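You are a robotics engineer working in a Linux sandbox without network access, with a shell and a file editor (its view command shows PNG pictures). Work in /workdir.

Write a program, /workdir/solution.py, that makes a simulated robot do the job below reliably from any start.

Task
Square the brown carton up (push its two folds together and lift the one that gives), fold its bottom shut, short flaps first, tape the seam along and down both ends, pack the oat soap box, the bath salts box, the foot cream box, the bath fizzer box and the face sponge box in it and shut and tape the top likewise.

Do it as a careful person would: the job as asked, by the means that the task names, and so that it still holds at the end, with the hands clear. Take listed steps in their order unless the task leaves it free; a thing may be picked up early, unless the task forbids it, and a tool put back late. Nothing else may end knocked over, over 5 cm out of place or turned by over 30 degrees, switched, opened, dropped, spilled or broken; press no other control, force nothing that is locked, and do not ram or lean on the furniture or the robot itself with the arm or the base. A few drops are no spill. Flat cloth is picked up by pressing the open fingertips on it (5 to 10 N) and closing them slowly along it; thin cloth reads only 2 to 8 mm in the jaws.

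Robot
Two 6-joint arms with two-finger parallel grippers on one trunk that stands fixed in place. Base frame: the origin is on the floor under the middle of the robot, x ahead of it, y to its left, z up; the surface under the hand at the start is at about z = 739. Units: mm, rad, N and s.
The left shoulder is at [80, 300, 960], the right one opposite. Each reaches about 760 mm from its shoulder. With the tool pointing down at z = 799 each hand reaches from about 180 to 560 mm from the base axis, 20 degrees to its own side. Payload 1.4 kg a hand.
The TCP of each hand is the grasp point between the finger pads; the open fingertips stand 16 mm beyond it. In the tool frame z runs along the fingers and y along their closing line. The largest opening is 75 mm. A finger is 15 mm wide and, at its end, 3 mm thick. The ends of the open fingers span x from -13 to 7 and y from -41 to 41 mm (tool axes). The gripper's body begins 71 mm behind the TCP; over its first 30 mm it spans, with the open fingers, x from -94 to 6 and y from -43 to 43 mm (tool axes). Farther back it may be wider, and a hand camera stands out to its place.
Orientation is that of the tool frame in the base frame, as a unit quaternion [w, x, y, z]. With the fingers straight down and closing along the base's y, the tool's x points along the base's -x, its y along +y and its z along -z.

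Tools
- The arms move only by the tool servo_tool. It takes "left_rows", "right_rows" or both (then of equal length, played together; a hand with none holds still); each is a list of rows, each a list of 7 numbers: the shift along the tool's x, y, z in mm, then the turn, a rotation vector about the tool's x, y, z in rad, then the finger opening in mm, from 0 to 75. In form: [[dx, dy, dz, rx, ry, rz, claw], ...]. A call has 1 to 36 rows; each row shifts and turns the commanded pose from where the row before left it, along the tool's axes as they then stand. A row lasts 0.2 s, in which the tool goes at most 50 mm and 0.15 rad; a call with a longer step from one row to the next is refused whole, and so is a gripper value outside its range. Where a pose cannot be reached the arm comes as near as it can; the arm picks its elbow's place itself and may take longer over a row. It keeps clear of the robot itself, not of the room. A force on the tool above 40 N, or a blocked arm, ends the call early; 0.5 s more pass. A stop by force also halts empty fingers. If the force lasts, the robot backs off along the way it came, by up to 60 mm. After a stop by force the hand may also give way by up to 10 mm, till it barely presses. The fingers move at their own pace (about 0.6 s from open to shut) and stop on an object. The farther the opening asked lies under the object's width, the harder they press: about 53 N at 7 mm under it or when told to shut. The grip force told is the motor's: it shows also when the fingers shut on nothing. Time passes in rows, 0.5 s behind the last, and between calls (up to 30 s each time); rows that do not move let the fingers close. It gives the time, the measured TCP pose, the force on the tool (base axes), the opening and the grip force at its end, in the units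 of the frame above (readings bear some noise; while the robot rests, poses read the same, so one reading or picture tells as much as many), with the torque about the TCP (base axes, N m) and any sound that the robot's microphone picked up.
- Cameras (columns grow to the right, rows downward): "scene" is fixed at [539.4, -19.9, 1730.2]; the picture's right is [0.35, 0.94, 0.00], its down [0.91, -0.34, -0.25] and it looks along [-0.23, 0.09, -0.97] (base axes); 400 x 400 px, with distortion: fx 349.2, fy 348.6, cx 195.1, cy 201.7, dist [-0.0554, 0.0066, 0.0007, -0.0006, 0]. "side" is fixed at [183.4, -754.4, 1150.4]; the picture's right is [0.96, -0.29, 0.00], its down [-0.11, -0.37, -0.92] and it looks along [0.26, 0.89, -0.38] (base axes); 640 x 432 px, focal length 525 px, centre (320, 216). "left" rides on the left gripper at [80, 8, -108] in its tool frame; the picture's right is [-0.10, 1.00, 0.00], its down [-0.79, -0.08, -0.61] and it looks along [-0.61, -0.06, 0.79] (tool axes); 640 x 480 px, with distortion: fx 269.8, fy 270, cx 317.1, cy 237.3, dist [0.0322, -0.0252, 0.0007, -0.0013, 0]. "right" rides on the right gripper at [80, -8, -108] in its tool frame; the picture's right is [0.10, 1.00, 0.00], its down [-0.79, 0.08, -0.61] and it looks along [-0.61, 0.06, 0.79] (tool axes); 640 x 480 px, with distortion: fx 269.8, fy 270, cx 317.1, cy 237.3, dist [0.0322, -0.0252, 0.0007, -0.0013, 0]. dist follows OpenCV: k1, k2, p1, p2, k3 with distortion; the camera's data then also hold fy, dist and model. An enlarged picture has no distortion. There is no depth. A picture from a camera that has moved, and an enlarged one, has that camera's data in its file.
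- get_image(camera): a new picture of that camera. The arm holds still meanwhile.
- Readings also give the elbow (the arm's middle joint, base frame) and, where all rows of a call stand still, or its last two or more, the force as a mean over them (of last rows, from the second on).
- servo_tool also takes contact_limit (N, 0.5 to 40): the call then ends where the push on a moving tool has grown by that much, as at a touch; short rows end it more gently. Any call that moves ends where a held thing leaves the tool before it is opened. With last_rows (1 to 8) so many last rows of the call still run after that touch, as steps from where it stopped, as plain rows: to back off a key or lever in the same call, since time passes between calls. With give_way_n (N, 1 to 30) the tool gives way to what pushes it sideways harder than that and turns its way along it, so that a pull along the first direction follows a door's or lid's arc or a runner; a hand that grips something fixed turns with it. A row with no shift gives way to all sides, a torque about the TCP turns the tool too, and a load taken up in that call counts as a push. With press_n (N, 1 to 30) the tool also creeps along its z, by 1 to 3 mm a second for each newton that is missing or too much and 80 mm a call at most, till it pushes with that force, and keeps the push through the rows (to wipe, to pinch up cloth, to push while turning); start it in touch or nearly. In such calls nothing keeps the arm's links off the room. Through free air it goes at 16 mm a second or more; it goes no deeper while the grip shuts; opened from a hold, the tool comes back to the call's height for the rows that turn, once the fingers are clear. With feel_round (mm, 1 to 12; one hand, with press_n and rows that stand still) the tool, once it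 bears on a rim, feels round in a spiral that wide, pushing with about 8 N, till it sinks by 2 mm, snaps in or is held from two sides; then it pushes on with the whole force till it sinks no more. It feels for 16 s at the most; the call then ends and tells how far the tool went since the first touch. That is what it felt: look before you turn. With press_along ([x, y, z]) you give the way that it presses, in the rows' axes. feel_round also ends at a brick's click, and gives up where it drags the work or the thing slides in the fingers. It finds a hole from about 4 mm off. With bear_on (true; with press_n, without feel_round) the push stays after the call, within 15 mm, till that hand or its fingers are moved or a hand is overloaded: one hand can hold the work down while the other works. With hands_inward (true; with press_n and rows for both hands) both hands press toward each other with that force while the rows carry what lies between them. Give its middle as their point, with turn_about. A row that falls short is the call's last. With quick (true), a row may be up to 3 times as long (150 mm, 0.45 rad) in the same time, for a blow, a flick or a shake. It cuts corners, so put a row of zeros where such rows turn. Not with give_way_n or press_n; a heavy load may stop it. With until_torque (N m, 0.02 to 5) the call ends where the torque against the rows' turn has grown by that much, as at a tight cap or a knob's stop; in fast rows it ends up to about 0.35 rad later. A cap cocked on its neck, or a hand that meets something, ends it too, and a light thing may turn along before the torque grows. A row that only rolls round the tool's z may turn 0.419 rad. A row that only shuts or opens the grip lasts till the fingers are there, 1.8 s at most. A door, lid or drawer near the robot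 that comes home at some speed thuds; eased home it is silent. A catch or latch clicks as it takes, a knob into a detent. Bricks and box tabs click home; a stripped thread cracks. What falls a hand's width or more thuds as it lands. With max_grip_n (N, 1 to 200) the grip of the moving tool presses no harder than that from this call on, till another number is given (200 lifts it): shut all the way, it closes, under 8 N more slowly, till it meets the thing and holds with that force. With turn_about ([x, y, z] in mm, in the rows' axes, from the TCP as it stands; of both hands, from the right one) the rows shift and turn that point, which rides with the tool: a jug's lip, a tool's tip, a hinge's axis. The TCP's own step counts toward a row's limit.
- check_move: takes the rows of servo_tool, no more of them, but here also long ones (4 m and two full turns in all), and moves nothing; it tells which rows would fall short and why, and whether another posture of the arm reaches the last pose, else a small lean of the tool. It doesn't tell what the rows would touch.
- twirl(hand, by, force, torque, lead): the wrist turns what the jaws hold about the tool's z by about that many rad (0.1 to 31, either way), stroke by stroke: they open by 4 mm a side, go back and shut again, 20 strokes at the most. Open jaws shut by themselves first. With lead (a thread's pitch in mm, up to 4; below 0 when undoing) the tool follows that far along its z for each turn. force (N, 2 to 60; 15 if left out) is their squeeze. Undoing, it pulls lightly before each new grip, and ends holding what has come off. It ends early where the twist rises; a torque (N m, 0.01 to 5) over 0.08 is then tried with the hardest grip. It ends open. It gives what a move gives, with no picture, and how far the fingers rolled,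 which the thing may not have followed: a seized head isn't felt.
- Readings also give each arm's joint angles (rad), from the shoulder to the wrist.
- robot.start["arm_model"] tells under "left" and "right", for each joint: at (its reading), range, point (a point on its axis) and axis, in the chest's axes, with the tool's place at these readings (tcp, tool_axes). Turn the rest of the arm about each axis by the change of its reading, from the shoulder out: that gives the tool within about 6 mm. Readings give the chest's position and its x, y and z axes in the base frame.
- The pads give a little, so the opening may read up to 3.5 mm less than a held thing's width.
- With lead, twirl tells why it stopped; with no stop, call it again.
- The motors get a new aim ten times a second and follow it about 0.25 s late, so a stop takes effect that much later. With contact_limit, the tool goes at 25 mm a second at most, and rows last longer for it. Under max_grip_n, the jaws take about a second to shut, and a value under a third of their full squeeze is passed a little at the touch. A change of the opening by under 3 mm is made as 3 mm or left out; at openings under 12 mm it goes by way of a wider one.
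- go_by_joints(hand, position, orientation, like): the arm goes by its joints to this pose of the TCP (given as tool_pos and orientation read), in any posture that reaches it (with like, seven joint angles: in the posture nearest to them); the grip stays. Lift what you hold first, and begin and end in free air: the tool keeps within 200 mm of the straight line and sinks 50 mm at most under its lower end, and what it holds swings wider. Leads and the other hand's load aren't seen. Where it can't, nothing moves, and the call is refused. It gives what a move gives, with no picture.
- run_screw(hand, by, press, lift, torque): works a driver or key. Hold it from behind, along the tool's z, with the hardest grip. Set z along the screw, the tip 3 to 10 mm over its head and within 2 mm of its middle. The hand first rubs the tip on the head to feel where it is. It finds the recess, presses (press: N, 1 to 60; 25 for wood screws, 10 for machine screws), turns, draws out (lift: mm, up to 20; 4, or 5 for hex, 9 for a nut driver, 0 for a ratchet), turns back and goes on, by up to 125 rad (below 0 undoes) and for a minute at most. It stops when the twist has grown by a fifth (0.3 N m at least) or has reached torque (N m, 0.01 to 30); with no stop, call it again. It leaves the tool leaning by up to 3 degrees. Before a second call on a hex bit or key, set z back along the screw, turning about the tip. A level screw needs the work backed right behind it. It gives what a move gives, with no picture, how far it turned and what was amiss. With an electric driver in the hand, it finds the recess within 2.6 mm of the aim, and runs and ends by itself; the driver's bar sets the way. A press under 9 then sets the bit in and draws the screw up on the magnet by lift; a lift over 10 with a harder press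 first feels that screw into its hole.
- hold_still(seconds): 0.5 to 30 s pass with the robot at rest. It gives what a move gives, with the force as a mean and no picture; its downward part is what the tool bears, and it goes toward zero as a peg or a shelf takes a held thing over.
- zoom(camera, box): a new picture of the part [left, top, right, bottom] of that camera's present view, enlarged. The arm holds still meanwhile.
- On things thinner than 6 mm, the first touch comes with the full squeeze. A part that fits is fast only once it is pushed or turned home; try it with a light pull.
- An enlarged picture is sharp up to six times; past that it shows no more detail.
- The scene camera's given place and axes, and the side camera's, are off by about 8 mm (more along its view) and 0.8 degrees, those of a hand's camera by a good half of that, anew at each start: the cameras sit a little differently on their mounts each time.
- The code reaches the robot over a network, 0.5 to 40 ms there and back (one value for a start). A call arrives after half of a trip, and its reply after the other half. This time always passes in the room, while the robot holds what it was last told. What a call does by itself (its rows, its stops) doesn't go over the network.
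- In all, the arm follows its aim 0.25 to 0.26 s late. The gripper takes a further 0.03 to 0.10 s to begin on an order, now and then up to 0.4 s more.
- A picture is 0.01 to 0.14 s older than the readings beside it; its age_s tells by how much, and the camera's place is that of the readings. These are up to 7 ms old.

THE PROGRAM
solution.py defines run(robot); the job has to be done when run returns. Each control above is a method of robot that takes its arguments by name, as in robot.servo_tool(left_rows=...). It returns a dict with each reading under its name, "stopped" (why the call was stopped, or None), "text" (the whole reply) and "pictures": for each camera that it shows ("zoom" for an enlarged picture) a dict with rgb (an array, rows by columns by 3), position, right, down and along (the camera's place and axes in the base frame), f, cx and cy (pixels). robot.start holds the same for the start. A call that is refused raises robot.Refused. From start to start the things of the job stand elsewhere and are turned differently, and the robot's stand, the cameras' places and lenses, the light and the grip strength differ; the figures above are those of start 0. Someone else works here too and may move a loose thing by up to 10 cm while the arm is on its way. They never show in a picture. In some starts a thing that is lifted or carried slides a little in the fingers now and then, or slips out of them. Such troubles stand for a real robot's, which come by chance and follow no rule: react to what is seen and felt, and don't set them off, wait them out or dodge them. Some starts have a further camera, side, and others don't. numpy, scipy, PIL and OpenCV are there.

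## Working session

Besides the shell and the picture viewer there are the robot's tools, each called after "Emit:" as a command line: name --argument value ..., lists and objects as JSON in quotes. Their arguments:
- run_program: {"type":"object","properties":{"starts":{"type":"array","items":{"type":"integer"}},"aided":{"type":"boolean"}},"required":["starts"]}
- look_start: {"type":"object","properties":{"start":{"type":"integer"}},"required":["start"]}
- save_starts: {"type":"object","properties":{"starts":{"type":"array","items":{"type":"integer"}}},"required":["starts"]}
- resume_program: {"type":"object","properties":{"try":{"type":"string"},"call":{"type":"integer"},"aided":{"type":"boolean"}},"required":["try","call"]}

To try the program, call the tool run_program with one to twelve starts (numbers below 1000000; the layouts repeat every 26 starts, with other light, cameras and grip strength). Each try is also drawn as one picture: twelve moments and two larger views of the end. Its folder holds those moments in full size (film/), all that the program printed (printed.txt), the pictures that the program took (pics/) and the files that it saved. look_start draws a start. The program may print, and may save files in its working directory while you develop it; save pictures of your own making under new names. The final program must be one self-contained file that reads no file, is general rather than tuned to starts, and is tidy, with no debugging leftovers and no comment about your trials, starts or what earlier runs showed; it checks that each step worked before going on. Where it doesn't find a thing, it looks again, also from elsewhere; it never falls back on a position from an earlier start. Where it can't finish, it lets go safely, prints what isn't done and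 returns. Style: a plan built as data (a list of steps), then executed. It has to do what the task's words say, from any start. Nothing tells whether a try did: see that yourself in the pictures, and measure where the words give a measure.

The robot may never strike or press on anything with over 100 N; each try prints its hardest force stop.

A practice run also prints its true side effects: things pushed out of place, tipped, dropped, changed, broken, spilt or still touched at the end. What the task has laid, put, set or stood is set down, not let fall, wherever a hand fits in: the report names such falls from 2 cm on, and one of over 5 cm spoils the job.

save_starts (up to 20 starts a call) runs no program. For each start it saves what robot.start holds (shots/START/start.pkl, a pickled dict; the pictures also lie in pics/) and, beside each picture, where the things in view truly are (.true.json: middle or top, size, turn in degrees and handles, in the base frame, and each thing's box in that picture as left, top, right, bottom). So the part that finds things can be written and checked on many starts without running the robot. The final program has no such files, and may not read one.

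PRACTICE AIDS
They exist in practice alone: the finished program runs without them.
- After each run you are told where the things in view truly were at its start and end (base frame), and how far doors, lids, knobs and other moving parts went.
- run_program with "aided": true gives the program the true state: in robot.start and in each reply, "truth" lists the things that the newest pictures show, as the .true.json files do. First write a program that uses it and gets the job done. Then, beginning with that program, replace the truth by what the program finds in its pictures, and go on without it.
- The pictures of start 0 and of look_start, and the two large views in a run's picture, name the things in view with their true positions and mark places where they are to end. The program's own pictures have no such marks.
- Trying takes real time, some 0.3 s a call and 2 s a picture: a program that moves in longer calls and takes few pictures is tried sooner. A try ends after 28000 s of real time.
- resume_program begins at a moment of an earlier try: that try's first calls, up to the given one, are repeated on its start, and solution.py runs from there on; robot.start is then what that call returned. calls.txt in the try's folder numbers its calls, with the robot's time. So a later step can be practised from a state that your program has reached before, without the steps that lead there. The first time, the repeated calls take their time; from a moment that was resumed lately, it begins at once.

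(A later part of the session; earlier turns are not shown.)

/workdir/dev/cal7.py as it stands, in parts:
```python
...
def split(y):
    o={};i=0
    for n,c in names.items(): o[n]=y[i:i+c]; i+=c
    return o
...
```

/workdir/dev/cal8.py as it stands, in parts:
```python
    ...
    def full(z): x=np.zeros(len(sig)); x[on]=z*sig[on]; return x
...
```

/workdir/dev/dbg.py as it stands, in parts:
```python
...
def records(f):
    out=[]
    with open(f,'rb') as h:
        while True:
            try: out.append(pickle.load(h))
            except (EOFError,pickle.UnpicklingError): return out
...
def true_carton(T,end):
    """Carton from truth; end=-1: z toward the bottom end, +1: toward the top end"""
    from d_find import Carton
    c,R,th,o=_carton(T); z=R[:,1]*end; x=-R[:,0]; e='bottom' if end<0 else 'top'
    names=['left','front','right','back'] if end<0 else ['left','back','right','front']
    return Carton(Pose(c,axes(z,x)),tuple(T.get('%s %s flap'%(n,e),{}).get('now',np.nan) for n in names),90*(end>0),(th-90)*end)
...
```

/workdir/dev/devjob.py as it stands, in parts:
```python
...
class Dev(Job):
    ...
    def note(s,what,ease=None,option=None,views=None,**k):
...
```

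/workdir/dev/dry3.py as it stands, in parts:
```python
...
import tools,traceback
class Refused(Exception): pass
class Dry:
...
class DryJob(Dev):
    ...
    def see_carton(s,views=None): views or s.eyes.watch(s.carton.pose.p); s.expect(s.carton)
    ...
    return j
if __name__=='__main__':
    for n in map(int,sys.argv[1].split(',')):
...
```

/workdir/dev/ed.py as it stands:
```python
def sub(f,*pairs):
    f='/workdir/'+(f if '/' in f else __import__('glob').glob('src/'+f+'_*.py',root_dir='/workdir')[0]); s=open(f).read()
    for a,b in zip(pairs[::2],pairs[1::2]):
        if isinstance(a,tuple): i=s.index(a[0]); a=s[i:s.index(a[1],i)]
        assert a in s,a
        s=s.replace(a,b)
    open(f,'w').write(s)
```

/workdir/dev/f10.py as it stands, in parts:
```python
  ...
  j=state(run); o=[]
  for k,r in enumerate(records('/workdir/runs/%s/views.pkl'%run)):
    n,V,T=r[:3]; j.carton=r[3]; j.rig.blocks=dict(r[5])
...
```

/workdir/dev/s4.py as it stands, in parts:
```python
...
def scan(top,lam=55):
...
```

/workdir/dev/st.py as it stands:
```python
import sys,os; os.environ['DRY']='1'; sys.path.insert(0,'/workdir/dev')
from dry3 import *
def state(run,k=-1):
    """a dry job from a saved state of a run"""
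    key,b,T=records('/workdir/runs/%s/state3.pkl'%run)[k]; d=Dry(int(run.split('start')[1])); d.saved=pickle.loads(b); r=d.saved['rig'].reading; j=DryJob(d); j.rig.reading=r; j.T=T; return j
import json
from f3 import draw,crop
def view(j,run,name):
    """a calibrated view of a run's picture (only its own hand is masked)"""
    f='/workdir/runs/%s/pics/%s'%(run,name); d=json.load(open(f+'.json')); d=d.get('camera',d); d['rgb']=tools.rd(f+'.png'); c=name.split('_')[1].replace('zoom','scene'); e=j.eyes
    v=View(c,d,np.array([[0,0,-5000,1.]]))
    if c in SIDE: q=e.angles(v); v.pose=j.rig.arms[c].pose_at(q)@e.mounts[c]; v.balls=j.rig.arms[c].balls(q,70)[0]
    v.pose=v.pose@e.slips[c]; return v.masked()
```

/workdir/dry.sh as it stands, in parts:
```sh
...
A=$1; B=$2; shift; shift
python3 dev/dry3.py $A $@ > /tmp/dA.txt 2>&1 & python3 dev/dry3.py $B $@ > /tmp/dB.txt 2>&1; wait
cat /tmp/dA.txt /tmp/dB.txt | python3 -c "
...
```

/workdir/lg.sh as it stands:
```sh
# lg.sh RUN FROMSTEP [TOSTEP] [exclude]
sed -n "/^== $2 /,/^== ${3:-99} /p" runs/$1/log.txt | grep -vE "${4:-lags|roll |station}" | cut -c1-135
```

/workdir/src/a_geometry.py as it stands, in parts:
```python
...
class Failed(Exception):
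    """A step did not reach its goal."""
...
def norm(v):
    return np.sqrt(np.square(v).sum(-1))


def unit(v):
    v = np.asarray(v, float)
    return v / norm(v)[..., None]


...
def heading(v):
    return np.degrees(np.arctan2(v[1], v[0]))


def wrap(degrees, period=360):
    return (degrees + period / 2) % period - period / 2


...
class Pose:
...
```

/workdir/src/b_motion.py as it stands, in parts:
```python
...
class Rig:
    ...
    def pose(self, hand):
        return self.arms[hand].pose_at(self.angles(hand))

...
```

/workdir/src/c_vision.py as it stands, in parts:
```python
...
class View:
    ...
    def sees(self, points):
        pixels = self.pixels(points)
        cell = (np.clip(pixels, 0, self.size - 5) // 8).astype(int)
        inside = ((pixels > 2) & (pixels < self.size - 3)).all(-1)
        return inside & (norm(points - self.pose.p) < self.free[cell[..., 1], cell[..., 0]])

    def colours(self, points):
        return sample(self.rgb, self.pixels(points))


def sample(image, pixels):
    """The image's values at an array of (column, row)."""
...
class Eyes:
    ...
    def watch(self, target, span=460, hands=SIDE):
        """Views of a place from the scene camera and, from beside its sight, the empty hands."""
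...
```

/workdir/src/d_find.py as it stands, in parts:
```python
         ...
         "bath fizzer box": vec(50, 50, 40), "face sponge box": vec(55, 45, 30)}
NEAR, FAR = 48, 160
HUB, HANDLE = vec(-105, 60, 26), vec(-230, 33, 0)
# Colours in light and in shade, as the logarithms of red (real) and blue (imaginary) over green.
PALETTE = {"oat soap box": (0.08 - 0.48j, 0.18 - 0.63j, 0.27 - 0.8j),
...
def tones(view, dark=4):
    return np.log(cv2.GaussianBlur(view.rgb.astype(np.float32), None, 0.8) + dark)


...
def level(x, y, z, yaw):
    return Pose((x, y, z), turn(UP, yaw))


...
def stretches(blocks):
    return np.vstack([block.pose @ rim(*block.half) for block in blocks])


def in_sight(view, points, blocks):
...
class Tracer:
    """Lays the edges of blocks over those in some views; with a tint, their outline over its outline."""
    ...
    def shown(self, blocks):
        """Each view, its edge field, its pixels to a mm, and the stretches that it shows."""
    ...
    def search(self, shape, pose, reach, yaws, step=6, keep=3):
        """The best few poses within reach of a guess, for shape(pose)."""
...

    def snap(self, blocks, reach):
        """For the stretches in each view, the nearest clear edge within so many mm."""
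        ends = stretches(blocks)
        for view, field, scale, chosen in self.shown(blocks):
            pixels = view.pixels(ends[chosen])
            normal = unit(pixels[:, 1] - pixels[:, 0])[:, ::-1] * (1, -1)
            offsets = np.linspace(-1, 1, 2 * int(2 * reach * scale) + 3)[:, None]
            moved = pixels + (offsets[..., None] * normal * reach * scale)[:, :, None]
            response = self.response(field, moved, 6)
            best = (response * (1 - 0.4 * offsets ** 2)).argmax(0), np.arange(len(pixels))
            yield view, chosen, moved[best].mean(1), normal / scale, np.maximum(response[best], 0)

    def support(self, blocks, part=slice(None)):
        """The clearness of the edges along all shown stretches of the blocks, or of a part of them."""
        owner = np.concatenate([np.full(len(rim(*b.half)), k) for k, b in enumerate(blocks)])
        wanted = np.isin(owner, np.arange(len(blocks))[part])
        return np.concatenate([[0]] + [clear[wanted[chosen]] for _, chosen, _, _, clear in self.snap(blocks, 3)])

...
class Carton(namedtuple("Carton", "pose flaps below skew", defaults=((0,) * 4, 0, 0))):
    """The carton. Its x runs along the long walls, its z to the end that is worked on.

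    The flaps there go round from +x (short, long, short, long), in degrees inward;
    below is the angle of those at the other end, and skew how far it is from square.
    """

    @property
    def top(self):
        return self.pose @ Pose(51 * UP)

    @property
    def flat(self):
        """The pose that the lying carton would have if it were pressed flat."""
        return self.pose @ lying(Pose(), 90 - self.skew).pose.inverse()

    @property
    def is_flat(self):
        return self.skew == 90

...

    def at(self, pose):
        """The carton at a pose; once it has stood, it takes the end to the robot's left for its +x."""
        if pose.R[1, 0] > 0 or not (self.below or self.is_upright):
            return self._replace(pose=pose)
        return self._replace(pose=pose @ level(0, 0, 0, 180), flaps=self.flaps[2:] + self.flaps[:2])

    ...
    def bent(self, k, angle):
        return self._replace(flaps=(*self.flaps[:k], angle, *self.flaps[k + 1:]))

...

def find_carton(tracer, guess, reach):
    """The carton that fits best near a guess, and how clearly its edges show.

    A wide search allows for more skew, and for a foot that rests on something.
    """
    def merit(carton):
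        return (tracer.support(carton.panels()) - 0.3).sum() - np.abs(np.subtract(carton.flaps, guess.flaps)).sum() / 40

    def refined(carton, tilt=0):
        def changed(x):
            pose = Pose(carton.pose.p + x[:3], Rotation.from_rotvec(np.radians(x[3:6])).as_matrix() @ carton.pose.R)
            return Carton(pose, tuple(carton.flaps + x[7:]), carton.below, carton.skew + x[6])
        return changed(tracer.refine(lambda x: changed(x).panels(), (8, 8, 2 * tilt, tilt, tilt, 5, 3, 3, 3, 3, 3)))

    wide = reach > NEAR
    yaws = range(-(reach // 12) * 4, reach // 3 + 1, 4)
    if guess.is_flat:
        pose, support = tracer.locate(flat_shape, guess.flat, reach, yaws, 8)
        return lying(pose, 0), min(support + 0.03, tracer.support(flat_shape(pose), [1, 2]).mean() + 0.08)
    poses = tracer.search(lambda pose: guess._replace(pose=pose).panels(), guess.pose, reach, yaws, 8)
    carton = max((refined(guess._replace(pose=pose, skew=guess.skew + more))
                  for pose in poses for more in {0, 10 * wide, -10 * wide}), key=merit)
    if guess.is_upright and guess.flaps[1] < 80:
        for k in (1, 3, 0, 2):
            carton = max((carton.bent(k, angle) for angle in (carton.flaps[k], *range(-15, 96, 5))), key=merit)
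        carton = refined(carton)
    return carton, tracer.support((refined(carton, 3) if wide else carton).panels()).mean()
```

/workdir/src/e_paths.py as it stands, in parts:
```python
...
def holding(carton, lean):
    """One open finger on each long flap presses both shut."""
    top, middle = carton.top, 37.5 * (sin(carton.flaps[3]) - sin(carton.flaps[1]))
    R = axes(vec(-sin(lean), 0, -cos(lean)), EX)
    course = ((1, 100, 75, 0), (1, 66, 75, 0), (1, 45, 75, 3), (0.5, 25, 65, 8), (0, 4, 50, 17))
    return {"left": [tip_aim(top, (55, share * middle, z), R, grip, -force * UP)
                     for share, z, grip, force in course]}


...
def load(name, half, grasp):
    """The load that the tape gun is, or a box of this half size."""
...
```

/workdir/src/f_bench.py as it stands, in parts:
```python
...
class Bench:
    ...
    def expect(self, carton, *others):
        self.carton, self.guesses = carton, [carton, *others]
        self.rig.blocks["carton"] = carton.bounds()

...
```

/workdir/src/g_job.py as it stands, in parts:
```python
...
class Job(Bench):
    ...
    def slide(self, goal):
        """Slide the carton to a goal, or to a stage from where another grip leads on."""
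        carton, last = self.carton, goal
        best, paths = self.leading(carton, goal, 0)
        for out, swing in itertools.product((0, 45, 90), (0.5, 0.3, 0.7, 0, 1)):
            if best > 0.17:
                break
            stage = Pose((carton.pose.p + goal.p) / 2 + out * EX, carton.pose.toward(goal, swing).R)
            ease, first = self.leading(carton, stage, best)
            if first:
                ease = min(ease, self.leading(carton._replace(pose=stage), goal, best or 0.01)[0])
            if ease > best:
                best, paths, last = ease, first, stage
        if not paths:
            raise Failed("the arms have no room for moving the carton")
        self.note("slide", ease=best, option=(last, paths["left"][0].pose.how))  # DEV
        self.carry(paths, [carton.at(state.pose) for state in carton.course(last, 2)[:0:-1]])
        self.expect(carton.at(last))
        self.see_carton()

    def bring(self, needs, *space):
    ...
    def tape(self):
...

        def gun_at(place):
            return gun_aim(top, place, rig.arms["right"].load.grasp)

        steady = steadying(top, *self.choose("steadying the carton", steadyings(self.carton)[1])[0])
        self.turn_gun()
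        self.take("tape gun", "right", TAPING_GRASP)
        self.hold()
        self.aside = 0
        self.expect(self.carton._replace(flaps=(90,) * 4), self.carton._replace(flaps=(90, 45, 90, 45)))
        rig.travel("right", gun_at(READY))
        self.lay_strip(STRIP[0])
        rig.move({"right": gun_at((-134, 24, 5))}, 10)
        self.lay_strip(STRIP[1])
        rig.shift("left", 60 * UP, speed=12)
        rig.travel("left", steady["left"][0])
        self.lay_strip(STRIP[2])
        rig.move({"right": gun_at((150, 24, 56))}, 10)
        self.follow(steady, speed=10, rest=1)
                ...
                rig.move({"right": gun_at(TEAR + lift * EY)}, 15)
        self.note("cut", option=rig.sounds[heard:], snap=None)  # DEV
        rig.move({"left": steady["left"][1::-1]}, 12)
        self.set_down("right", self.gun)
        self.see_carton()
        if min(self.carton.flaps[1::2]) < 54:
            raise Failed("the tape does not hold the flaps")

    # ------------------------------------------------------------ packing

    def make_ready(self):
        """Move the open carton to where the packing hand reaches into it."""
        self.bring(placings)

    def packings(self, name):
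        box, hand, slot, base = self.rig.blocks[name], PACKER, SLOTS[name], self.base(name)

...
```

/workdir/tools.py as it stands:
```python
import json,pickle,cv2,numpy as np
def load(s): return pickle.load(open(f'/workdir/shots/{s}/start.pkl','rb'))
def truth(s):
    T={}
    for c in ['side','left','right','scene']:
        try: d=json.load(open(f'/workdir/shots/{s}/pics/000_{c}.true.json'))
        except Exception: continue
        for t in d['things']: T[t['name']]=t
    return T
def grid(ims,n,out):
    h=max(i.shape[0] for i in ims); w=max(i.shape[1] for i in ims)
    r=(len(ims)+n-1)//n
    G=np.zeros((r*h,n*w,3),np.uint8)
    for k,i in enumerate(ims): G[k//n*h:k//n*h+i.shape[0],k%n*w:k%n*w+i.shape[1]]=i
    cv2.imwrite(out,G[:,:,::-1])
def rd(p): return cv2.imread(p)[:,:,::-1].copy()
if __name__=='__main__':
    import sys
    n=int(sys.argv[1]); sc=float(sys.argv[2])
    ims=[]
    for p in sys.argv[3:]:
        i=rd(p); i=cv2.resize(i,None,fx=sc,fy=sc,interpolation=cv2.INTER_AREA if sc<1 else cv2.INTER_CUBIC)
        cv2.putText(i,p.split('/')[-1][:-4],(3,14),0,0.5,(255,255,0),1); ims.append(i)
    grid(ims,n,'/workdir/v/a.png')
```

```bash
cd /workdir; for s in 9 23; do sh lg.sh 088_start$s 4 5 | grep -E "saw|creased|in L"| cut -c1-110; done;  sh lg.sh 088_start3 17 18 | grep "saw carton"; grep -h "saw carton [0-9]" runs/088_start*/log.txt | grep -oE " q[0-9]+" | sort | uniq -c | tr -s ' \n' ' '; grep -c NOTHING runs/088_start*/log.txt | sed 's/.*start//;s/.log.txt//' | tr '\n' ' '
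```

```text
#125 creased R e[-3  1 -7] F[-1  1  1] w3 c[ 456 -191  874] az102 w-89 th87.8 lb46
   saw carton 458,-195 az103 sk2.6 f22,2,0,-2 q58 | err 1,-2,0 a1.5 sk2.4 f22,0,0,-1
#138 creased R e[-2 -3 -6] F[ 0 -1  1] w3 c[ 457 -192  873] az104 w-89 th89.9 lb22 rb48
   saw carton 457,-192 az105 sk0.8 f22,2,24,-2 q58 | err 1,-2,0 a0.7 sk0.3 f22,0,24,-1
   saw carton 442,-173 az108 sk6.4 f22,2,1,-3 q58 | err 1,-3,0 a0.4 sk5.9 f22,0,24,-1
#165 in L e[-1  2 -1] F[ 4 -6  6] w0 R e[-12  -6  -5] F[-4  6  7] w0 c[ 444 -171  873] az106 w-89 th87.5 kb-3 
   saw carton 445,-174 az107 sk3.2 f83,1,1,-4 q58 | err 1,-2,0 a0.4 sk2.5 f85,-1,86,-3
   saw carton 444,-175 az107 sk2.9 f83,1,1,-5 q59 | err 0,-3,0 a0.1 sk2.5 f85,-1,86,-3
#189 creased R e[ -4  -3 -11] F[0 0 0] w0 c[ 444 -172  873] az106 w-89 th87.5 kb-3 fb-1 lb85 rb86
   saw carton 444,-175 az106 sk2.8 f83,1,1,-5 q58 | err 0,-3,0 a0.1 sk2.5 f85,-1,86,-3
fold the short bottom flaps in: a short flap has not been creased
   saw carton 444,-175 az107 sk2.8 f82,1,1,-5 q58 | err 0,-3,0 a0.1 sk2.5 f85,-1,86,-3
#213 creased R e[ -4  -3 -10] F[0 0 0] w0 c[ 444 -172  873] az106 w-89 th87.5 kb-3 fb-1 lb85 rb86
   saw carton 444,-175 az106 sk2.7 f83,2,1,-5 q57 | err 0,-3,0 a0.0 sk2.5 f85,-1,86,-3
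fold the short bottom flaps in: a short flap has not been creased
   saw carton 474,176 az78 sk17.5 f1,0,3,4 q61 | err 2,0,1 a-0.4 sk17.1 f1,0,1,-1
#122 creased L e[ 1 -3  5] F[0 0 1] w3 c[487 173 859] az84 w-88 th83.7 fb-3 lb46 rb1
   saw carton 483,158 az84 sk19.2 f4,-1,25,-2 q48 | err -3,-14,1 a0.1 sk6.4 f22,-2,1,-1
fold the short bottom flaps in: a short flap has not been creased
   saw carton NOTHING 46
   saw carton 482,156 az83 sk20.2 f6,-2,2,-1 q49 | err -3,-16,1 a-0.1 sk6.4 f22,-2,1,-1
#153 creased L e[ 1 -1  5] F[-1  0  1] w2 c[492 158 857] az87 w-89 th86.3 fb-1 lb46 rb1 ft1
   saw carton NOTHING 44
   saw carton 490,138 az87 sk20.4 f1,-1,2,1 q49 | err -3,-19,1 a-0.8 sk3.6 f24,-1,1,-1
#171 creased L e[2 1 3] F[0 0 1] w3 c[490 137 857] az90 w-89 th87.3 fb-1 lb24 rb46
   saw carton NOTHING 43
   saw carton 487,114 az90 sk22.4 f-10,-2,46,0 q48 | err -2,-23,1 a-0.1 sk2.5 f24,-1,23,-1
fold the short bottom flaps in: a short flap has not been creased
   saw carton NOTHING 43
   saw carton NOTHING 48
   saw carton NOTHING 44
   saw carton 438,-162 az122 sk-1.7 f87,74,85,1 q52,54 | err 2,1,3 a0.2 sk-1.3 f90,90,90,90
   saw carton 438,-162 az122 sk-2.1 f90,74,86,1 q53 | err 2,2,3 a0.2 sk-1.3 f90,90,90,90
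   saw carton 436,-162 az123 sk-1.7 f89,75,85,1 q54,54 | err 1,1,3 a-0.6 sk-1.3 f90,90,90,90
   saw carton 436,-162 az123 sk-1.7 f89,74,86,1 q55 | err 1,1,3 a-0.4 sk-1.3 f90,90,90,90
   saw carton 431,-161 az124 sk-1.7 f90,75,87,1 q54,54 | err 2,1,3 a-0.5 sk-1.3 f90,90,90,90
 1 q38 1 q39 1 q43 2 q48 3 q49 2 q50 4 q51 2 q52 3 q53 8 q54 9 q55 9 q56 19 q57 23 q58 17 q59 27 q60 21 q61 23 q62 21 q63 14 q64 12 q65 7 q66 8 q67 5 q68 4 q69 1 q70 4 q71 1 q72 0:0 10:2 11:0 14:0 17:9 19:1 20:0 23:6 25:0 3:3 6:2 9:0 
```

```bash
cd /workdir && cat > dev/cset.py <<'E'
"""cset.py: collect carton sightings with truth into cal/cset/*.pkl"""
import sys; sys.path.insert(0,'/workdir/dev')
from st import *
os.makedirs('/workdir/cal/cset',exist_ok=True)
for f in [f for p in sys.argv[1:] for f in sorted(glob.glob('/workdir/runs/%s/views.pkl'%p))]:
    run=f.split('/')[-2]
    for k,(w,V,T,c,*_) in enumerate(records(f)):
        if w!='carton' or not c or not c.is_upright: continue
        try: t=true_carton(T,1 if c.below else -1)
        except Exception: continue
        if not t.is_upright: continue
        if t.pose.R[:,0]@c.pose.R[:,0]<0: t=t._replace(pose=t.pose@level(0,0,0,180),flaps=t.flaps[2:]+t.flaps[:2])
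        pickle.dump((V,c,t),open('/workdir/cal/cset/%s_%02d.pkl'%(run.replace('_start','s'),k),'wb'))
E
cat > dev/ceval.py <<'E'
import sys; sys.path.insert(0,'/workdir/dev')
from st import *
from multiprocessing import Pool
cv2.setNumThreads(0)
I=lambda v:','.join('%d'%round(x) for x in np.nan_to_num(v,nan=-99))
def one(f):
    V,g,t=pickle.load(open(f,'rb')); t0=time.time()
    if 'blind' in sys.argv: g=g._replace(flaps=(45,45,45,45) if g.flaps[1]>80 else (25,0,25,0) if g.flaps[0]>60 and g.flaps[1]<20 else (90,45,90,45) if g.flaps[0]>60 else (90,0,90,0) if g.flaps[2]>15 else (25,0,25,0))
    c,q=find_carton(Tracer(V),g,NEAR)
    df=np.nan_to_num(np.subtract(c.flaps,t.flaps)); dp=norm((c.pose.p-t.pose.p)[:2])
    return np.abs(df).max(),dp,abs(c.skew-t.skew),q,time.time()-t0,'%s q%.2f d%d sk%d/%d f%s/%s'%(f[18:-4],q,dp,c.skew,t.skew,I(c.flaps),I(t.flaps))
if __name__=='__main__':
    R=Pool(2).map(one,sorted(glob.glob('/workdir/cal/cset/%s*.pkl'%sys.argv[1])),4); A=np.array([r[:5] for r in R])
    B=[r[5] for r in R if r[0]>9 or r[1]>8 or r[2]>4]; print(len(B),'bad of',len(R)); print(*B[:int(os.environ.get('N',16))],sep='\n')
    print(np.percentile(A*(1,1,1,100,1),(0,5,50,90),axis=0).T)
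E
python3 dev/cset.py '088_*' '087_*' '085_start15' '085_start22'; ls cal/cset | wc -l; export OMP_NUM_THREADS=1 OPENBLAS_NUM_THREADS=1; time N=0 python3 dev/ceval.py ''
```

```text
241
56 bad of 241

[[ 0.3  0.9  2.5 23.2]
 [ 0.1  0.4  1.6 17.6]
 [ 0.   0.1  0.5 12.1]
 [25.6 35.7 58.5 63.5]
 [ 0.5  0.5  1.1  1.2]]
real	2m12.982s
user	4m17.612s
sys	0m2.241s
```

```bash
cd /workdir && cp -r src old/src088 && python3 - <<'E'
import sys; sys.path.insert(0,'/workdir/dev')
from st import *
n=0
for f in sorted(glob.glob('cal/cset/*')):
    V,g,t=pickle.load(open(f,'rb'))
    if norm(g.pose.p-t.pose.p)>48 or abs(t.skew)>30 or abs(wrap(heading(g.pose.R[:,0])-heading(t.pose.R[:,0])))>17: os.rename(f,f.replace('cset/','far_')); n+=1
print(n)
from ed import sub
sub('d',('    def snap(self','    def support'),'''    def scan(self, blocks, reach):
        """For each view the shown stretches, their normals, and their pixels and responses up to so many mm aside."""
        ends = stretches(blocks)
        for view, field, scale, chosen in self.shown(blocks):
            pixels = view.pixels(ends[chosen])
            normal = unit(pixels[:, 1] - pixels[:, 0])[:, ::-1] * (1, -1)
            offsets = np.linspace(-reach, reach, 2 * int(2 * reach * scale) + 3) * scale
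            moved = pixels + (offsets[:, None, None] * normal)[:, :, None]
            yield view, chosen, normal / scale, moved.mean(2), self.response(field, moved, 6)

    def snap(self, blocks, reach):
        """For the stretches in each view, the nearest clear edge within so many mm."""
        for view, chosen, normal, pixels, response in self.scan(blocks, reach):
            weight = 1 - 0.4 * np.linspace([-1], [1], len(response)) ** 2
            best = (response * weight).argmax(0), np.arange(len(normal))
            yield view, chosen, pixels[best], normal, np.maximum(response[best], 0)

    def evidence(self, line, screens):
        """How much speaks for a straight edge along a line."""
        self.screens, before = screens, self.screens
        total = sum((response - 0.25).sum(1).max() for *_, response in self.scan([line], 3))
        self.screens = before
        return total

''',('def find_carton','ZZZ') if 0 else ('    def merit(carton):','    def refined'),'''    def merit(carton):
        return (tracer.support(carton.panels()) - 0.3).sum()

    def flap_merit(k, angle):
        panels = carton.bent(k, angle).panels()
        pose, half = panels[4 + k]
        return tracer.evidence(Block(pose @ Pose(half * UP), half * EY), panels) - abs(angle - guess.flaps[k]) / 40

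''',
('    poses = tracer.search(lambda pose: guess','    return carton, tracer'),'''
    def searched(rough, *span):
        poses = tracer.search(lambda pose: rough._replace(pose=pose).panels(), rough.pose, *span)
        return [rough._replace(pose=pose) for pose in poses]

    carton = max(map(refined, searched(guess, reach, yaws, 8)), key=merit)
    if guess.is_upright and not guess.below and guess.flaps[1] < 30:
        skewed = [searched(carton._replace(skew=skew), 32, (-2, 2), 4, 1)[0] for skew in range(-21, 29, 7)]
        carton = max(carton, refined(max(skewed, key=merit)), key=merit)
    if guess.is_upright:
        for k in (1, 3, 0, 2):
            angles = carton.flaps[k], *range(-21, 94, 3)
            carton = carton.bent(k, max(angles, key=functools.partial(flap_merit, k)))
        carton = refined(carton)
''')
E
export OMP_NUM_THREADS=1 OPENBLAS_NUM_THREADS=1; time N=30 python3 dev/ceval.py ''
```

```text
12
52 bad of 229
085s22_14 q0.48 d9 sk0/5 f13,-3,57,-19/14,-1,56,-3
085s22_15 q0.58 d0 sk4/5 f13,1,66,-5/14,-1,56,-3
085s22_35 q0.54 d0 sk1/0 f46,26,71,62/90,90,90,90
085s22_37 q0.50 d1 sk0/0 f41,30,71,73/90,90,90,90
085s22_47 q0.55 d1 sk0/0 f83,59,72,73/90,90,90,90
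085s22_49 q0.51 d0 sk0/0 f42,30,71,73/90,90,90,90
085s22_60 q0.54 d1 sk0/0 f90,61,71,73/90,90,90,90
087s15_02 q0.58 d1 sk1/2 f24,-1,13,-1/22,-1,23,-3
088s10_13 q0.58 d2 sk15/17 f1,0,-1,-23/0,0,0,-4
088s10_17 q0.56 d1 sk2/2 f-7,-3,23,-12/23,-1,23,-4
088s10_38 q0.55 d1 sk1/0 f23,63,64,19/90,90,90,90
088s10_76 q0.61 d1 sk0/0 f86,45,77,47/87,45,87,44
088s10_77 q0.63 d0 sk0/0 f86,45,77,46/87,45,87,44
088s10_86 q0.59 d1 sk0/0 f92,62,71,-17/90,90,90,90
088s11_102 q0.56 d0 sk0/-1 f90,58,70,73/90,90,90,90
088s11_14 q0.57 d0 sk0/0 f23,0,6,1/23,0,23,1
088s11_34 q0.58 d2 sk0/1 f90,58,71,74/90,90,90,90
088s11_40 q0.56 d2 sk0/-1 f3,2,0,-10/0,1,0,0
088s11_87 q0.53 d1 sk-1/-1 f-7,-1,-1,0/22,-2,0,0
088s11_88 q0.52 d2 sk-1/-1 f3,0,24,0/22,-2,23,0
088s17_13 q0.42 d4 sk13/12 f-2,17,1,-7/1,1,0,0
088s17_14 q0.42 d4 sk12/12 f65,9,3,-4/1,1,0,0
088s17_16 q0.40 d5 sk9/12 f0,22,2,-4/1,1,0,0
088s17_17 q0.43 d4 sk13/12 f-2,16,3,-7/1,1,0,0
088s17_18 q0.41 d3 sk12/12 f-5,6,3,-11/1,1,0,0
088s17_20 q0.43 d7 sk13/12 f-2,15,1,-4/1,1,0,0
088s17_21 q0.42 d4 sk13/12 f-2,13,2,-7/1,1,0,0
088s17_22 q0.41 d3 sk11/12 f-5,8,3,-11/1,1,0,0
088s20_36 q0.53 d2 sk0/0 f47,8,71,42/90,90,90,90
088s23_17 q0.52 d2 sk1/3 f23,10,3,-2/24,-1,1,-1
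[[ 0.4  1.1  3.  29.1]
 [ 0.1  0.4  1.6  3. ]
 [ 0.   0.   0.4  0.9]
 [40.1 51.3 58.6 63.6]
 [ 0.9  1.   1.8  2.2]]
real	2m59.379s
user	5m51.837s
sys	0m2.132s
```

```bash
cd /workdir && cat > dev/cshow.py <<'E'
import sys; sys.path.insert(0,'/workdir/dev')
from st import *
R=[]
for n in sys.argv[1:]:
    V,g,t=pickle.load(open('/workdir/cal/cset/%s.pkl'%n,'rb')); t=t._replace(flaps=tuple(np.nan_to_num(t.flaps))); row=[]
    for v in V:
        P=v.pixels(stretches(t.panels())).reshape(-1,2); c=(P.min(0)+P.max(0))/2; h=np.ptp(P,axis=0).max()/2+6; k=330/2/h
        im=cv2.resize(v.rgb,None,fx=k,fy=k,interpolation=cv2.INTER_CUBIC); im=np.uint8(255*(im/255)**.6)
        row.append(cv2.getRectSubPix(im,(330,330),tuple(map(float,c*k))))
    R.append(np.hstack(row))
cv2.imwrite('/workdir/v/a.png',np.vstack(R)[...,::-1])
E
python3 dev/cshow.py 088s11_14 088s11_87 088s10_38
```

```text
(no output)
```

View /workdir/v/a.png

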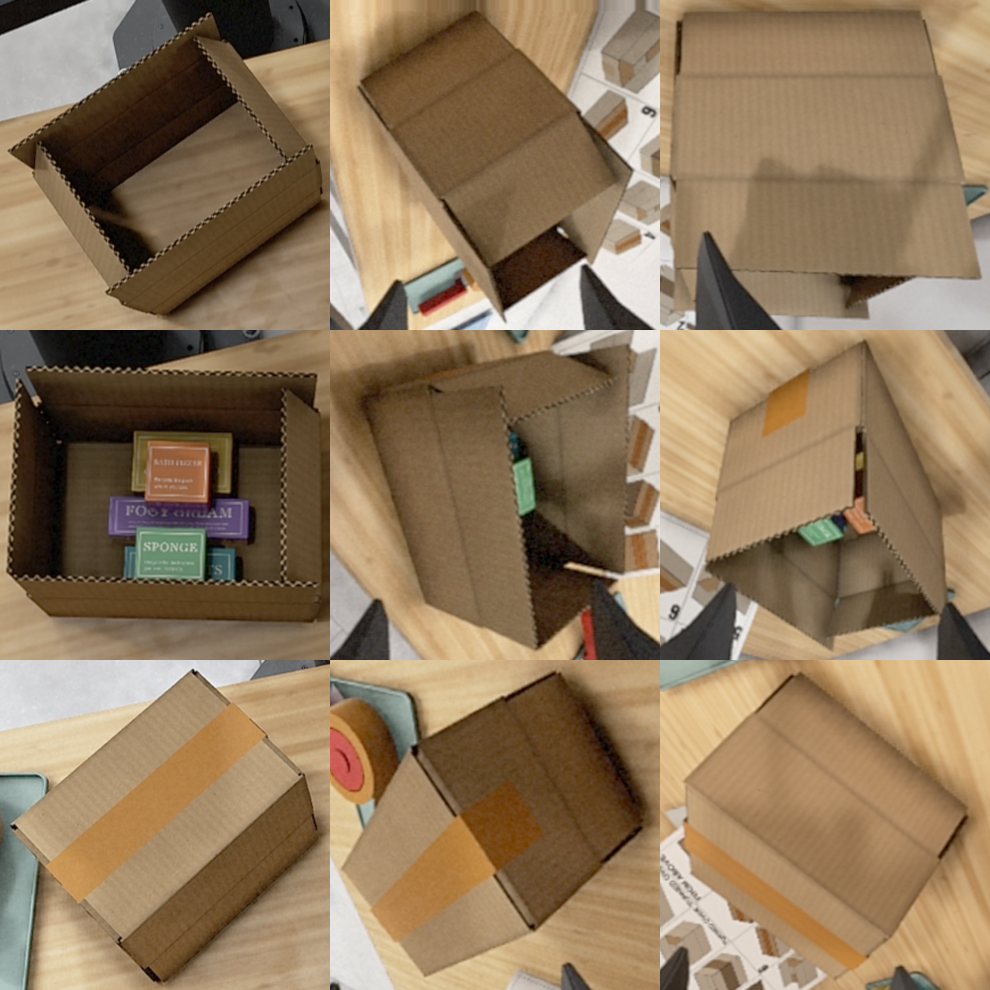

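```bash
cd /workdir && cat > /tmp/t.py <<'E'
import sys; sys.path.insert(0,'/workdir/dev')
from st import *
for n in '088s11_14 088s11_87 088s10_17 088s23_17 088s10_76 085s22_15'.split():
    V,g,t=pickle.load(open('/workdir/cal/cset/%s.pkl'%n,'rb')); t=t._replace(flaps=tuple(np.nan_to_num(t.flaps))); P=t.panels(); o=n
    for k in range(4):
        pose,half=P[4+k]; o+=' | %d:'%t.flaps[k]
        for v in V:
            side=unit(np.cross(pose.R[:,1],pose.p-v.pose.p)); pts=pose@(half*UP+np.arange(-64,64,1)[:,None]*EY)+np.arange(-4,4.1,.5)[:,None,None]*side
            a=sample(tones(v)[...,1],v.pixels(pts)); F=np.abs(np.fft.rfft(a-a.mean(1,keepdims=True),1024,axis=1)).max(0)/64; i=F[70:].argmax()+70
            if in_sight(v,pts[8],P).mean()>.6: o+=' %.1f/%d'%(1024/i,100*F[i])
    print(o)
E
python3 /tmp/t.py
```

```text
088s11_14 | 22: 7.6/50 14.0/10 7.9/8 | 0: 7.6/45 14.2/12 13.1/14 | 22: 7.7/73 8.4/4 | 0: 7.7/46 14.2/4
088s11_87 | 22: 7.6/53 7.7/10 14.2/5 | -1: 7.6/47 7.6/20 13.7/9 | 0: 7.6/67 7.5/20 | 0: 7.6/48 12.6/11 14.6/3
088s10_17 | 22: 7.6/47 | -1: 7.7/43 14.6/19 | 23: 7.7/82 13.5/12 11.6/5 | -3: 7.7/51 13.8/2
088s23_17 | 23: 7.6/54 7.5/9 13.7/5 | -1: 7.6/49 7.6/18 7.6/8 | 1: 7.7/42 12.8/6 14.2/2 | -1: 7.6/45 14.6/10 14.6/2
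088s10_76 | 86: 14.4/15 | 44: 7.6/78 14.4/7 14.0/8 | 86: | 44: 13.7/20 14.2/1 7.6/9
085s22_15 | 14: 7.6/39 14.2/11 13.5/7 | 0: 7.6/45 13.7/3 9.8/5 | 55: 14.6/9 9.9/8 | -3: 7.7/20 12.8/0 14.6/12
```

```bash
cd /workdir && python3 - <<'E'
import sys; sys.path.insert(0,'/workdir/dev')
from ed import sub
sub('d',('    def evidence','    def support'),'''    def cut_edge(self, line, screens):
        """How much speaks for a cut edge of the board along a line: a straight edge, and the flutes in it."""
        self.screens, before, total = screens, self.screens, 0
        along = np.arange(-8 * FLUTE, 8 * FLUTE, FLUTE / 6)
        for view, chosen, _, _, response in self.scan([line], 3):
            aside = np.outer(range(-4, 5), unit(np.cross(line.pose.R[:, 1], line.pose.p - view.pose.p)))
            green = np.log(view.colours(line.pose @ np.outer(along, EY) + aside[:, None])[..., 1] + 10.0)
            flutes = np.abs((green * np.exp(2j * np.pi * along / FLUTE)).mean(1)).max()
            total += (response - 0.25).sum(1).max() + 50 * chosen.mean() * max(0, flutes - 0.02)
        self.screens = before
        return total

''','tracer.evidence(','tracer.cut_edge(','NEAR, FAR = 48, 160\n','NEAR, FAR = 48, 160\nFLUTE = 7.63\n',
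'''    if guess.is_upright:
        for k in (1, 3, 0, 2):
            angles = carton.flaps[k], *range(-21, 94, 3)
            carton = carton.bent(k, max(angles, key=functools.partial(flap_merit, k)))
''','''    if guess.is_upright and not guess.is_shut:
        for k in (1, 3, 0, 2)[:4 if max(guess.flaps[1::2]) < 30 else 2]:
            angles = carton.flaps[k], *range(-21, 64 if k % 2 else 94, 3)
            carton = carton.bent(k, max(angles, key=functools.partial(flap_merit, k)))
''','''    def at(self''','''    @property
    def is_shut(self):
        return min(self.flaps[1::2]) > 80

    def at(self''','(8, 8, 2 * tilt, tilt, tilt, 5, 3, 3, 3, 3, 3)','[8, 8, 2 * tilt, tilt, tilt, 5, 3] + 4 * [0 if carton.is_shut else 3]')
open('/workdir/src/d_find.py','a').write('''

def bare_spots(views, carton):
    """The number of places along the seam and down both ends that are seen to have no tape."""
    seam = [(x, 0, 2) for x in range(-100, 101, 20)] + [(x, 0, -z) for x in (-114, 114) for z in (16, 30)]
    normals = np.array([UP if z > 0 else np.sign(x) * EX for x, _, z in seam]) @ carton.pose.R.T
    points = carton.top @ (np.array(seam)[:, None] + np.outer((-12, 12, -45, 45), EY))
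    contrasts = np.full(len(seam), np.nan)
    for view in views:
        ruddy = sample(cv2.blur(tones(view, 10), (3, 3)), view.pixels(points)) @ (1, 0, -1)
        shown = view.sees(points).all(1) & ((unit(view.pose.p - points[:, 0]) * normals).sum(1) > 0.35)
        contrasts[shown] = np.fmax(contrasts, ruddy[:, :2].min(1) - ruddy[:, 2:].mean(1))[shown]
    bare_spots.contrasts = contrasts  # DEV
    return (contrasts < 0.1).sum()
''')
E
cat > /tmp/t.py <<'E'
import sys; sys.path.insert(0,'/workdir/dev')
from st import *
n=0
for f in sorted(glob.glob('cal/cset/*')):
    V,g,t=pickle.load(open(f,'rb'))
    if t.flaps[1]>80 or (t.flaps[3]>30 and (n:=n+1)%8==0):
        c,q=find_carton(Tracer(V),g._replace(flaps=(90,)*4),NEAR); b=bare_spots(V,c); C=np.nan_to_num(100*bare_spots.contrasts,nan=-99).astype(int); print(f[9:-4],int(t.flaps[1]),'q%.2f'%q,b,C[:11].min(),C[:11].max(),*C[11:])
E
python3 /tmp/t.py; export OMP_NUM_THREADS=1 OPENBLAS_NUM_THREADS=1; mv cal/cset/088s17* /tmp/; N=30 python3 dev/ceval.py '' | grep -v "/90,90,90,90"
```

```text
085s22_35 90 q0.58 0 69 97 -99 -99 37 37
085s22_37 90 q0.55 0 81 109 -99 -99 44 34
085s22_47 90 q0.56 0 84 104 -99 -99 27 36
085s22_49 90 q0.56 0 83 110 -99 -99 41 22
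085s22_60 90 q0.54 0 83 108 -99 -99 38 31
088s10_38 90 q0.59 0 60 81 -99 -99 77 82
088s10_86 90 q0.62 0 54 77 -99 -99 44 56
088s11_102 90 q0.55 0 88 104 -99 -99 84 80
088s11_34 90 q0.59 0 91 101 -99 -99 75 71
088s11_93 44 q0.52 10 -6 25 -99 -99 -1 -5
088s20_36 90 q0.58 0 93 98 -99 -99 81 82
088s25_21 44 q0.56 13 -10 8 -99 -99 -6 -3
088s25_35 90 q0.59 0 90 100 -99 -99 73 82
088s25_94 90 q0.62 0 49 78 -99 -99 75 80
088s3_100 90 q0.54 0 88 103 -99 -99 76 80
088s3_111 90 q0.54 0 89 107 -99 -99 79 87
088s3_113 90 q0.55 0 94 106 -99 -99 84 88
088s3_124 90 q0.54 0 93 106 -99 -99 91 88
088s3_41 90 q0.57 0 93 108 -99 -99 77 75
088s3_98 90 q0.53 0 91 107 -99 -99 78 79
088s6_32 90 q0.55 0 42 88 -99 -99 74 70
8 bad of 220
085s22_14 q0.49 d9 sk0/5 f13,3,56,-20/14,-1,56,-3
085s22_15 q0.58 d0 sk4/5 f14,1,65,-5/14,-1,56,-3
088s9_18 q0.58 d2 sk2/2 f82,2,1,-5/85,-1,86,-3
088s9_21 q0.58 d2 sk2/2 f82,1,1,-5/85,-1,86,-3
[[ 0.3  0.3  2.1  4.2]
 [ 0.1  0.4  1.5  2.8]
 [ 0.   0.   0.4  0.9]
 [48.8 53.6 59.3 63.7]
 [ 0.4  0.5  1.   2.1]]
```

```bash
cd /workdir && python3 - <<'E'
import sys; sys.path.insert(0,'/workdir/dev')
from ed import sub
sub('g','''        self.expect(self.carton._replace(flaps=(90,) * 4), self.carton._replace(flaps=(90, 45, 90, 45)))
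''','',('''        self.see_carton()
        if min(self.carton.flaps[1::2]) < 54''','    # ------------------------------------------------------------ packing'),'''        views = self.eyes.watch(self.carton.pose.p)
        self.see_carton(views)
        bare = bare_spots(views, self.carton)
        self.note("tape", option=100 * bare_spots.contrasts)  # DEV
        if bare:
            raise Failed("the tape is missing in %d places" % bare)
        self.expect(self.carton._replace(flaps=(90,) * 4))

''','''        self.aside = 0
''','''        self.aside = 0
        self.guesses = [self.carton._replace(flaps=(90, angle) * 2) for angle in (90, 45)]
''')
sub('e','37.5 * (sin(carton.flaps[3]) - sin(carton.flaps[1]))','np.clip(37.5 * (sin(carton.flaps[3]) - sin(carton.flaps[1])), -6, 6)')
sub('dev/dry3.py','class Refused','import g_job\ng_job.bare_spots=lambda *a:0; g_job.bare_spots.contrasts=0\nclass Refused')
E
export OMP_NUM_THREADS=1 OPENBLAS_NUM_THREADS=1; N=40 python3 dev/ceval.py '088s[123]' blind | grep -v "/90,90,90,90"
```

```text
18 bad of 151
088s10_18 q0.59 d1 sk2/2 f73,-2,84,-4/87,-2,86,-4
088s10_71 q0.57 d2 sk0/0 f-9,-2,87,0/87,-1,86,-1
088s23_24 q0.60 d3 sk2/2 f68,-2,23,-1/24,-1,23,-1
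088s25_82 q0.67 d2 sk-1/-1 f65,0,90,1/87,-1,87,0
088s25_83 q0.64 d2 sk0/-1 f66,0,90,-5/87,-1,87,0
[[ 0.4  0.8  2.4 21.8]
 [ 0.3  0.4  1.6  2.8]
 [ 0.   0.   0.4  1. ]
 [47.4 52.  59.2 63.6]
 [ 0.7  0.7  1.   2. ]]
```

```bash
cd /workdir && for s in 14 19; do sh lg.sh 088_start$s 5 6 | grep -E "a long flap [-0]|long [LR]"| cut -c1-125; done; echo; for s in 3 6 10 11 20 25; do grep -A1 "a long flap [-0]" runs/088_start$s/log.txt | grep -v '^--' | sed 's/  a long flap//; s/#[0-9]* long//; s/ w0 c.*th[0-9.]*//; s/ [lr][bt][-0-9]*//g' | paste - - ; done
```

```text
  a long flap 0.49 (0 right ([ 0.   0.7 -0.7] 58 -0.807)) 
#195 long R e[ 1 -5  5] F[-1 -1  1] w0 c[488 -35 874] az158 w-86 th89.7 kb-4 fb48 lb87 rb87 ft-1
  a long flap 0.39 (80 right ([ 0.5 -0.7 -0.5] 56.8 1.46)) 
#206 long R e[6 3 7] F[-1 -1  0] w0 c[487 -35 870] az158 w-89 th89.6 kb60 fb29 lb88 rb88 kt1 lt1
  a long flap 0.40 (80 left ([ 0.5  0.7 -0.5] 61.3 -1.18)) 
#230 long L e[-2  2 -4] F[-1  0 -1] w0 c[507 -17 870] az129 w-89 th89.7 kb44 fb29 lb86 rb87 lt2
  a long flap 0.30 (80 left ([ 0.5  0.7 -0.5] 61.3 -1.18)) 
#287 long L e[-1  2 -3] F[-1  0 -2] w0 c[504 -82 870] az122 w-89 th89.7 kb44 fb29 lb86 rb87 lt2
  a long flap 0.42 (0 left ([ 0.5  0.7 -0.5] 61 -0.996)) 
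#282 long L e[ 6 -3  6] F[0 0 1] w0 c[485  -2 866] az164 w-89 th89.6 kb-13 fb58 lb88 rb87 ft1 rt-1
  a long flap 0.38 (80 right ([ 0.5 -0.7 -0.5] 61.3 1.18)) 
#293 long R e[ 4  0 -5] F[ 0  0 -1] w0 c[484   0 866] az164 w-89 th88.3 kb-14 fb45 lb88 rb86 kt2
  a long flap 0.36 (80 right ([ 0.5 -0.7 -0.5] 61.3 1.18)) 
#331 long R e[ 5  1 -6] F[ 0 -2  0] w0 c[486  -3 866] az162 w-89 th88.1 kb-14 fb45 lb88 rb86 kt2
  a long flap 0.36 (80 right ([ 0.5 -0.7 -0.5] 61.3 1.18)) 
#355 long R e[ 2  0 -9] F[0 0 0] w0 c[486  -6 866] az162 w-89 th88.0 kb-14 fb45 lb88 rb86 kt2

 0.41 (0 left ([-0.1  0.9 -0.5] 65.1 -1.1)) 	 L e[ 3 -3  7] F[ 1  1 -1] kb-4 fb57 ft2
 0.25 (80 right ([ 0.5 -0.7 -0.5] 61.3 1.18)) 	 R e[1 0 2] F[0 2 2] kb60 fb45 kt2
 0.35 (0 left ([ 0.   0.7 -0.7] 58 -0.807)) 	 L e[-3  0  2] F[-2  2  1] kb90 kt57
 0.38 (80 right ([ 0.5 -0.7 -0.5] 61.3 1.18)) 	 R e[ 0 -1  2] F[0 0 0] kb90 fb90 kt44 ft58
 0.38 (0 left ([-0.1  0.9 -0.5] 65.1 -1.1)) 	 L e[ 2 -2  3] F[ 1 -1  1] w0 R e[ 1 -1  0] F[ 0  0 -1] kb-3 fb59
 0.31 (80 right ([ 0.5 -0.7 -0.5] 61.3 1.18)) 	 R e[ 2 -2  3] F[1 1 0] kb59 fb45 kt2
 0.47 (0 left ([ 0.5  0.7 -0.5] 61 -0.996)) 	 L e[ 2 -4  6] F[ 1 -1  1] kb-4 fb58 ft1
 0.20 (80 left ([ 0.5 -0.7 -0.5] 56.8 1.46)) 	 L e[ 4 -3  5] F[-2  1  0] kb55 fb44 kt2
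 0.84 (45 left ([ 0.5  0.7 -0.5] 57.1 -0.817)) 	 L e[ 2 -4  4] F[-2  1 -1] kb90 fb90 kt57
 0.19 (80 left ([ 0.5 -0.7 -0.5] 56.8 1.46)) 	 L e[4 4 3] F[0 0 0] kb90 fb90 kt45 ft55
 0.36 (0 left ([-0.1  0.9 -0.5] 65.1 -1.1)) 	 L e[ 2 -5  4] F[0 0 0] fb58 ft1
 0.28 (80 right ([ 0.5 -0.7 -0.5] 61.3 1.18)) 	 R e[ 2 -1  4] F[1 0 0] kb58 fb45 kt2
 0.38 (0 left ([ 0.   0.7 -0.7] 58 -0.807)) 	 L e[-3 -5  1] F[-2  2  0] kb90 kt56
 0.29 (80 right ([ 0.5 -0.7 -0.5] 61.3 1.18)) 	 R e[ 2 -2  3] F[1 0 0] kb90 fb90 kt44 ft58
 0.37 (0 left ([-0.1  0.9 -0.5] 65.1 -1.1)) 	 L e[ 3 -1  4] F[ 0 -1 -1] kb-2 fb58
 0.23 (80 right ([ 0.5 -0.7 -0.5] 61.3 1.18)) 	 R e[ 1 -2 -4] F[ 0 -2  0] kb64 fb45 kt1
 0.49 (0 right ([-0.1  0.9 -0.5] 65.1 -1.1)) 	 R e[-2 -1 -4] F[ 0 -1  0] kb-4 fb63 ft2
 0.35 (80 right ([ 0.5 -0.7 -0.5] 61.3 1.18)) 	 R e[-1 -1 -2] F[0 0 1] kb64 fb44 kt2
 0.46 (0 left ([-0.1  0.9 -0.5] 65.1 -1.1)) 	 L e[ 3 -6  0] F[-1  0  0] kb90 kt59
 0.28 (80 right ([ 0.5 -0.7 -0.5] 61.3 1.18)) 	 R e[-1 -2 -2] F[ 0 -1  1] kb90 fb90 kt45 ft62
```

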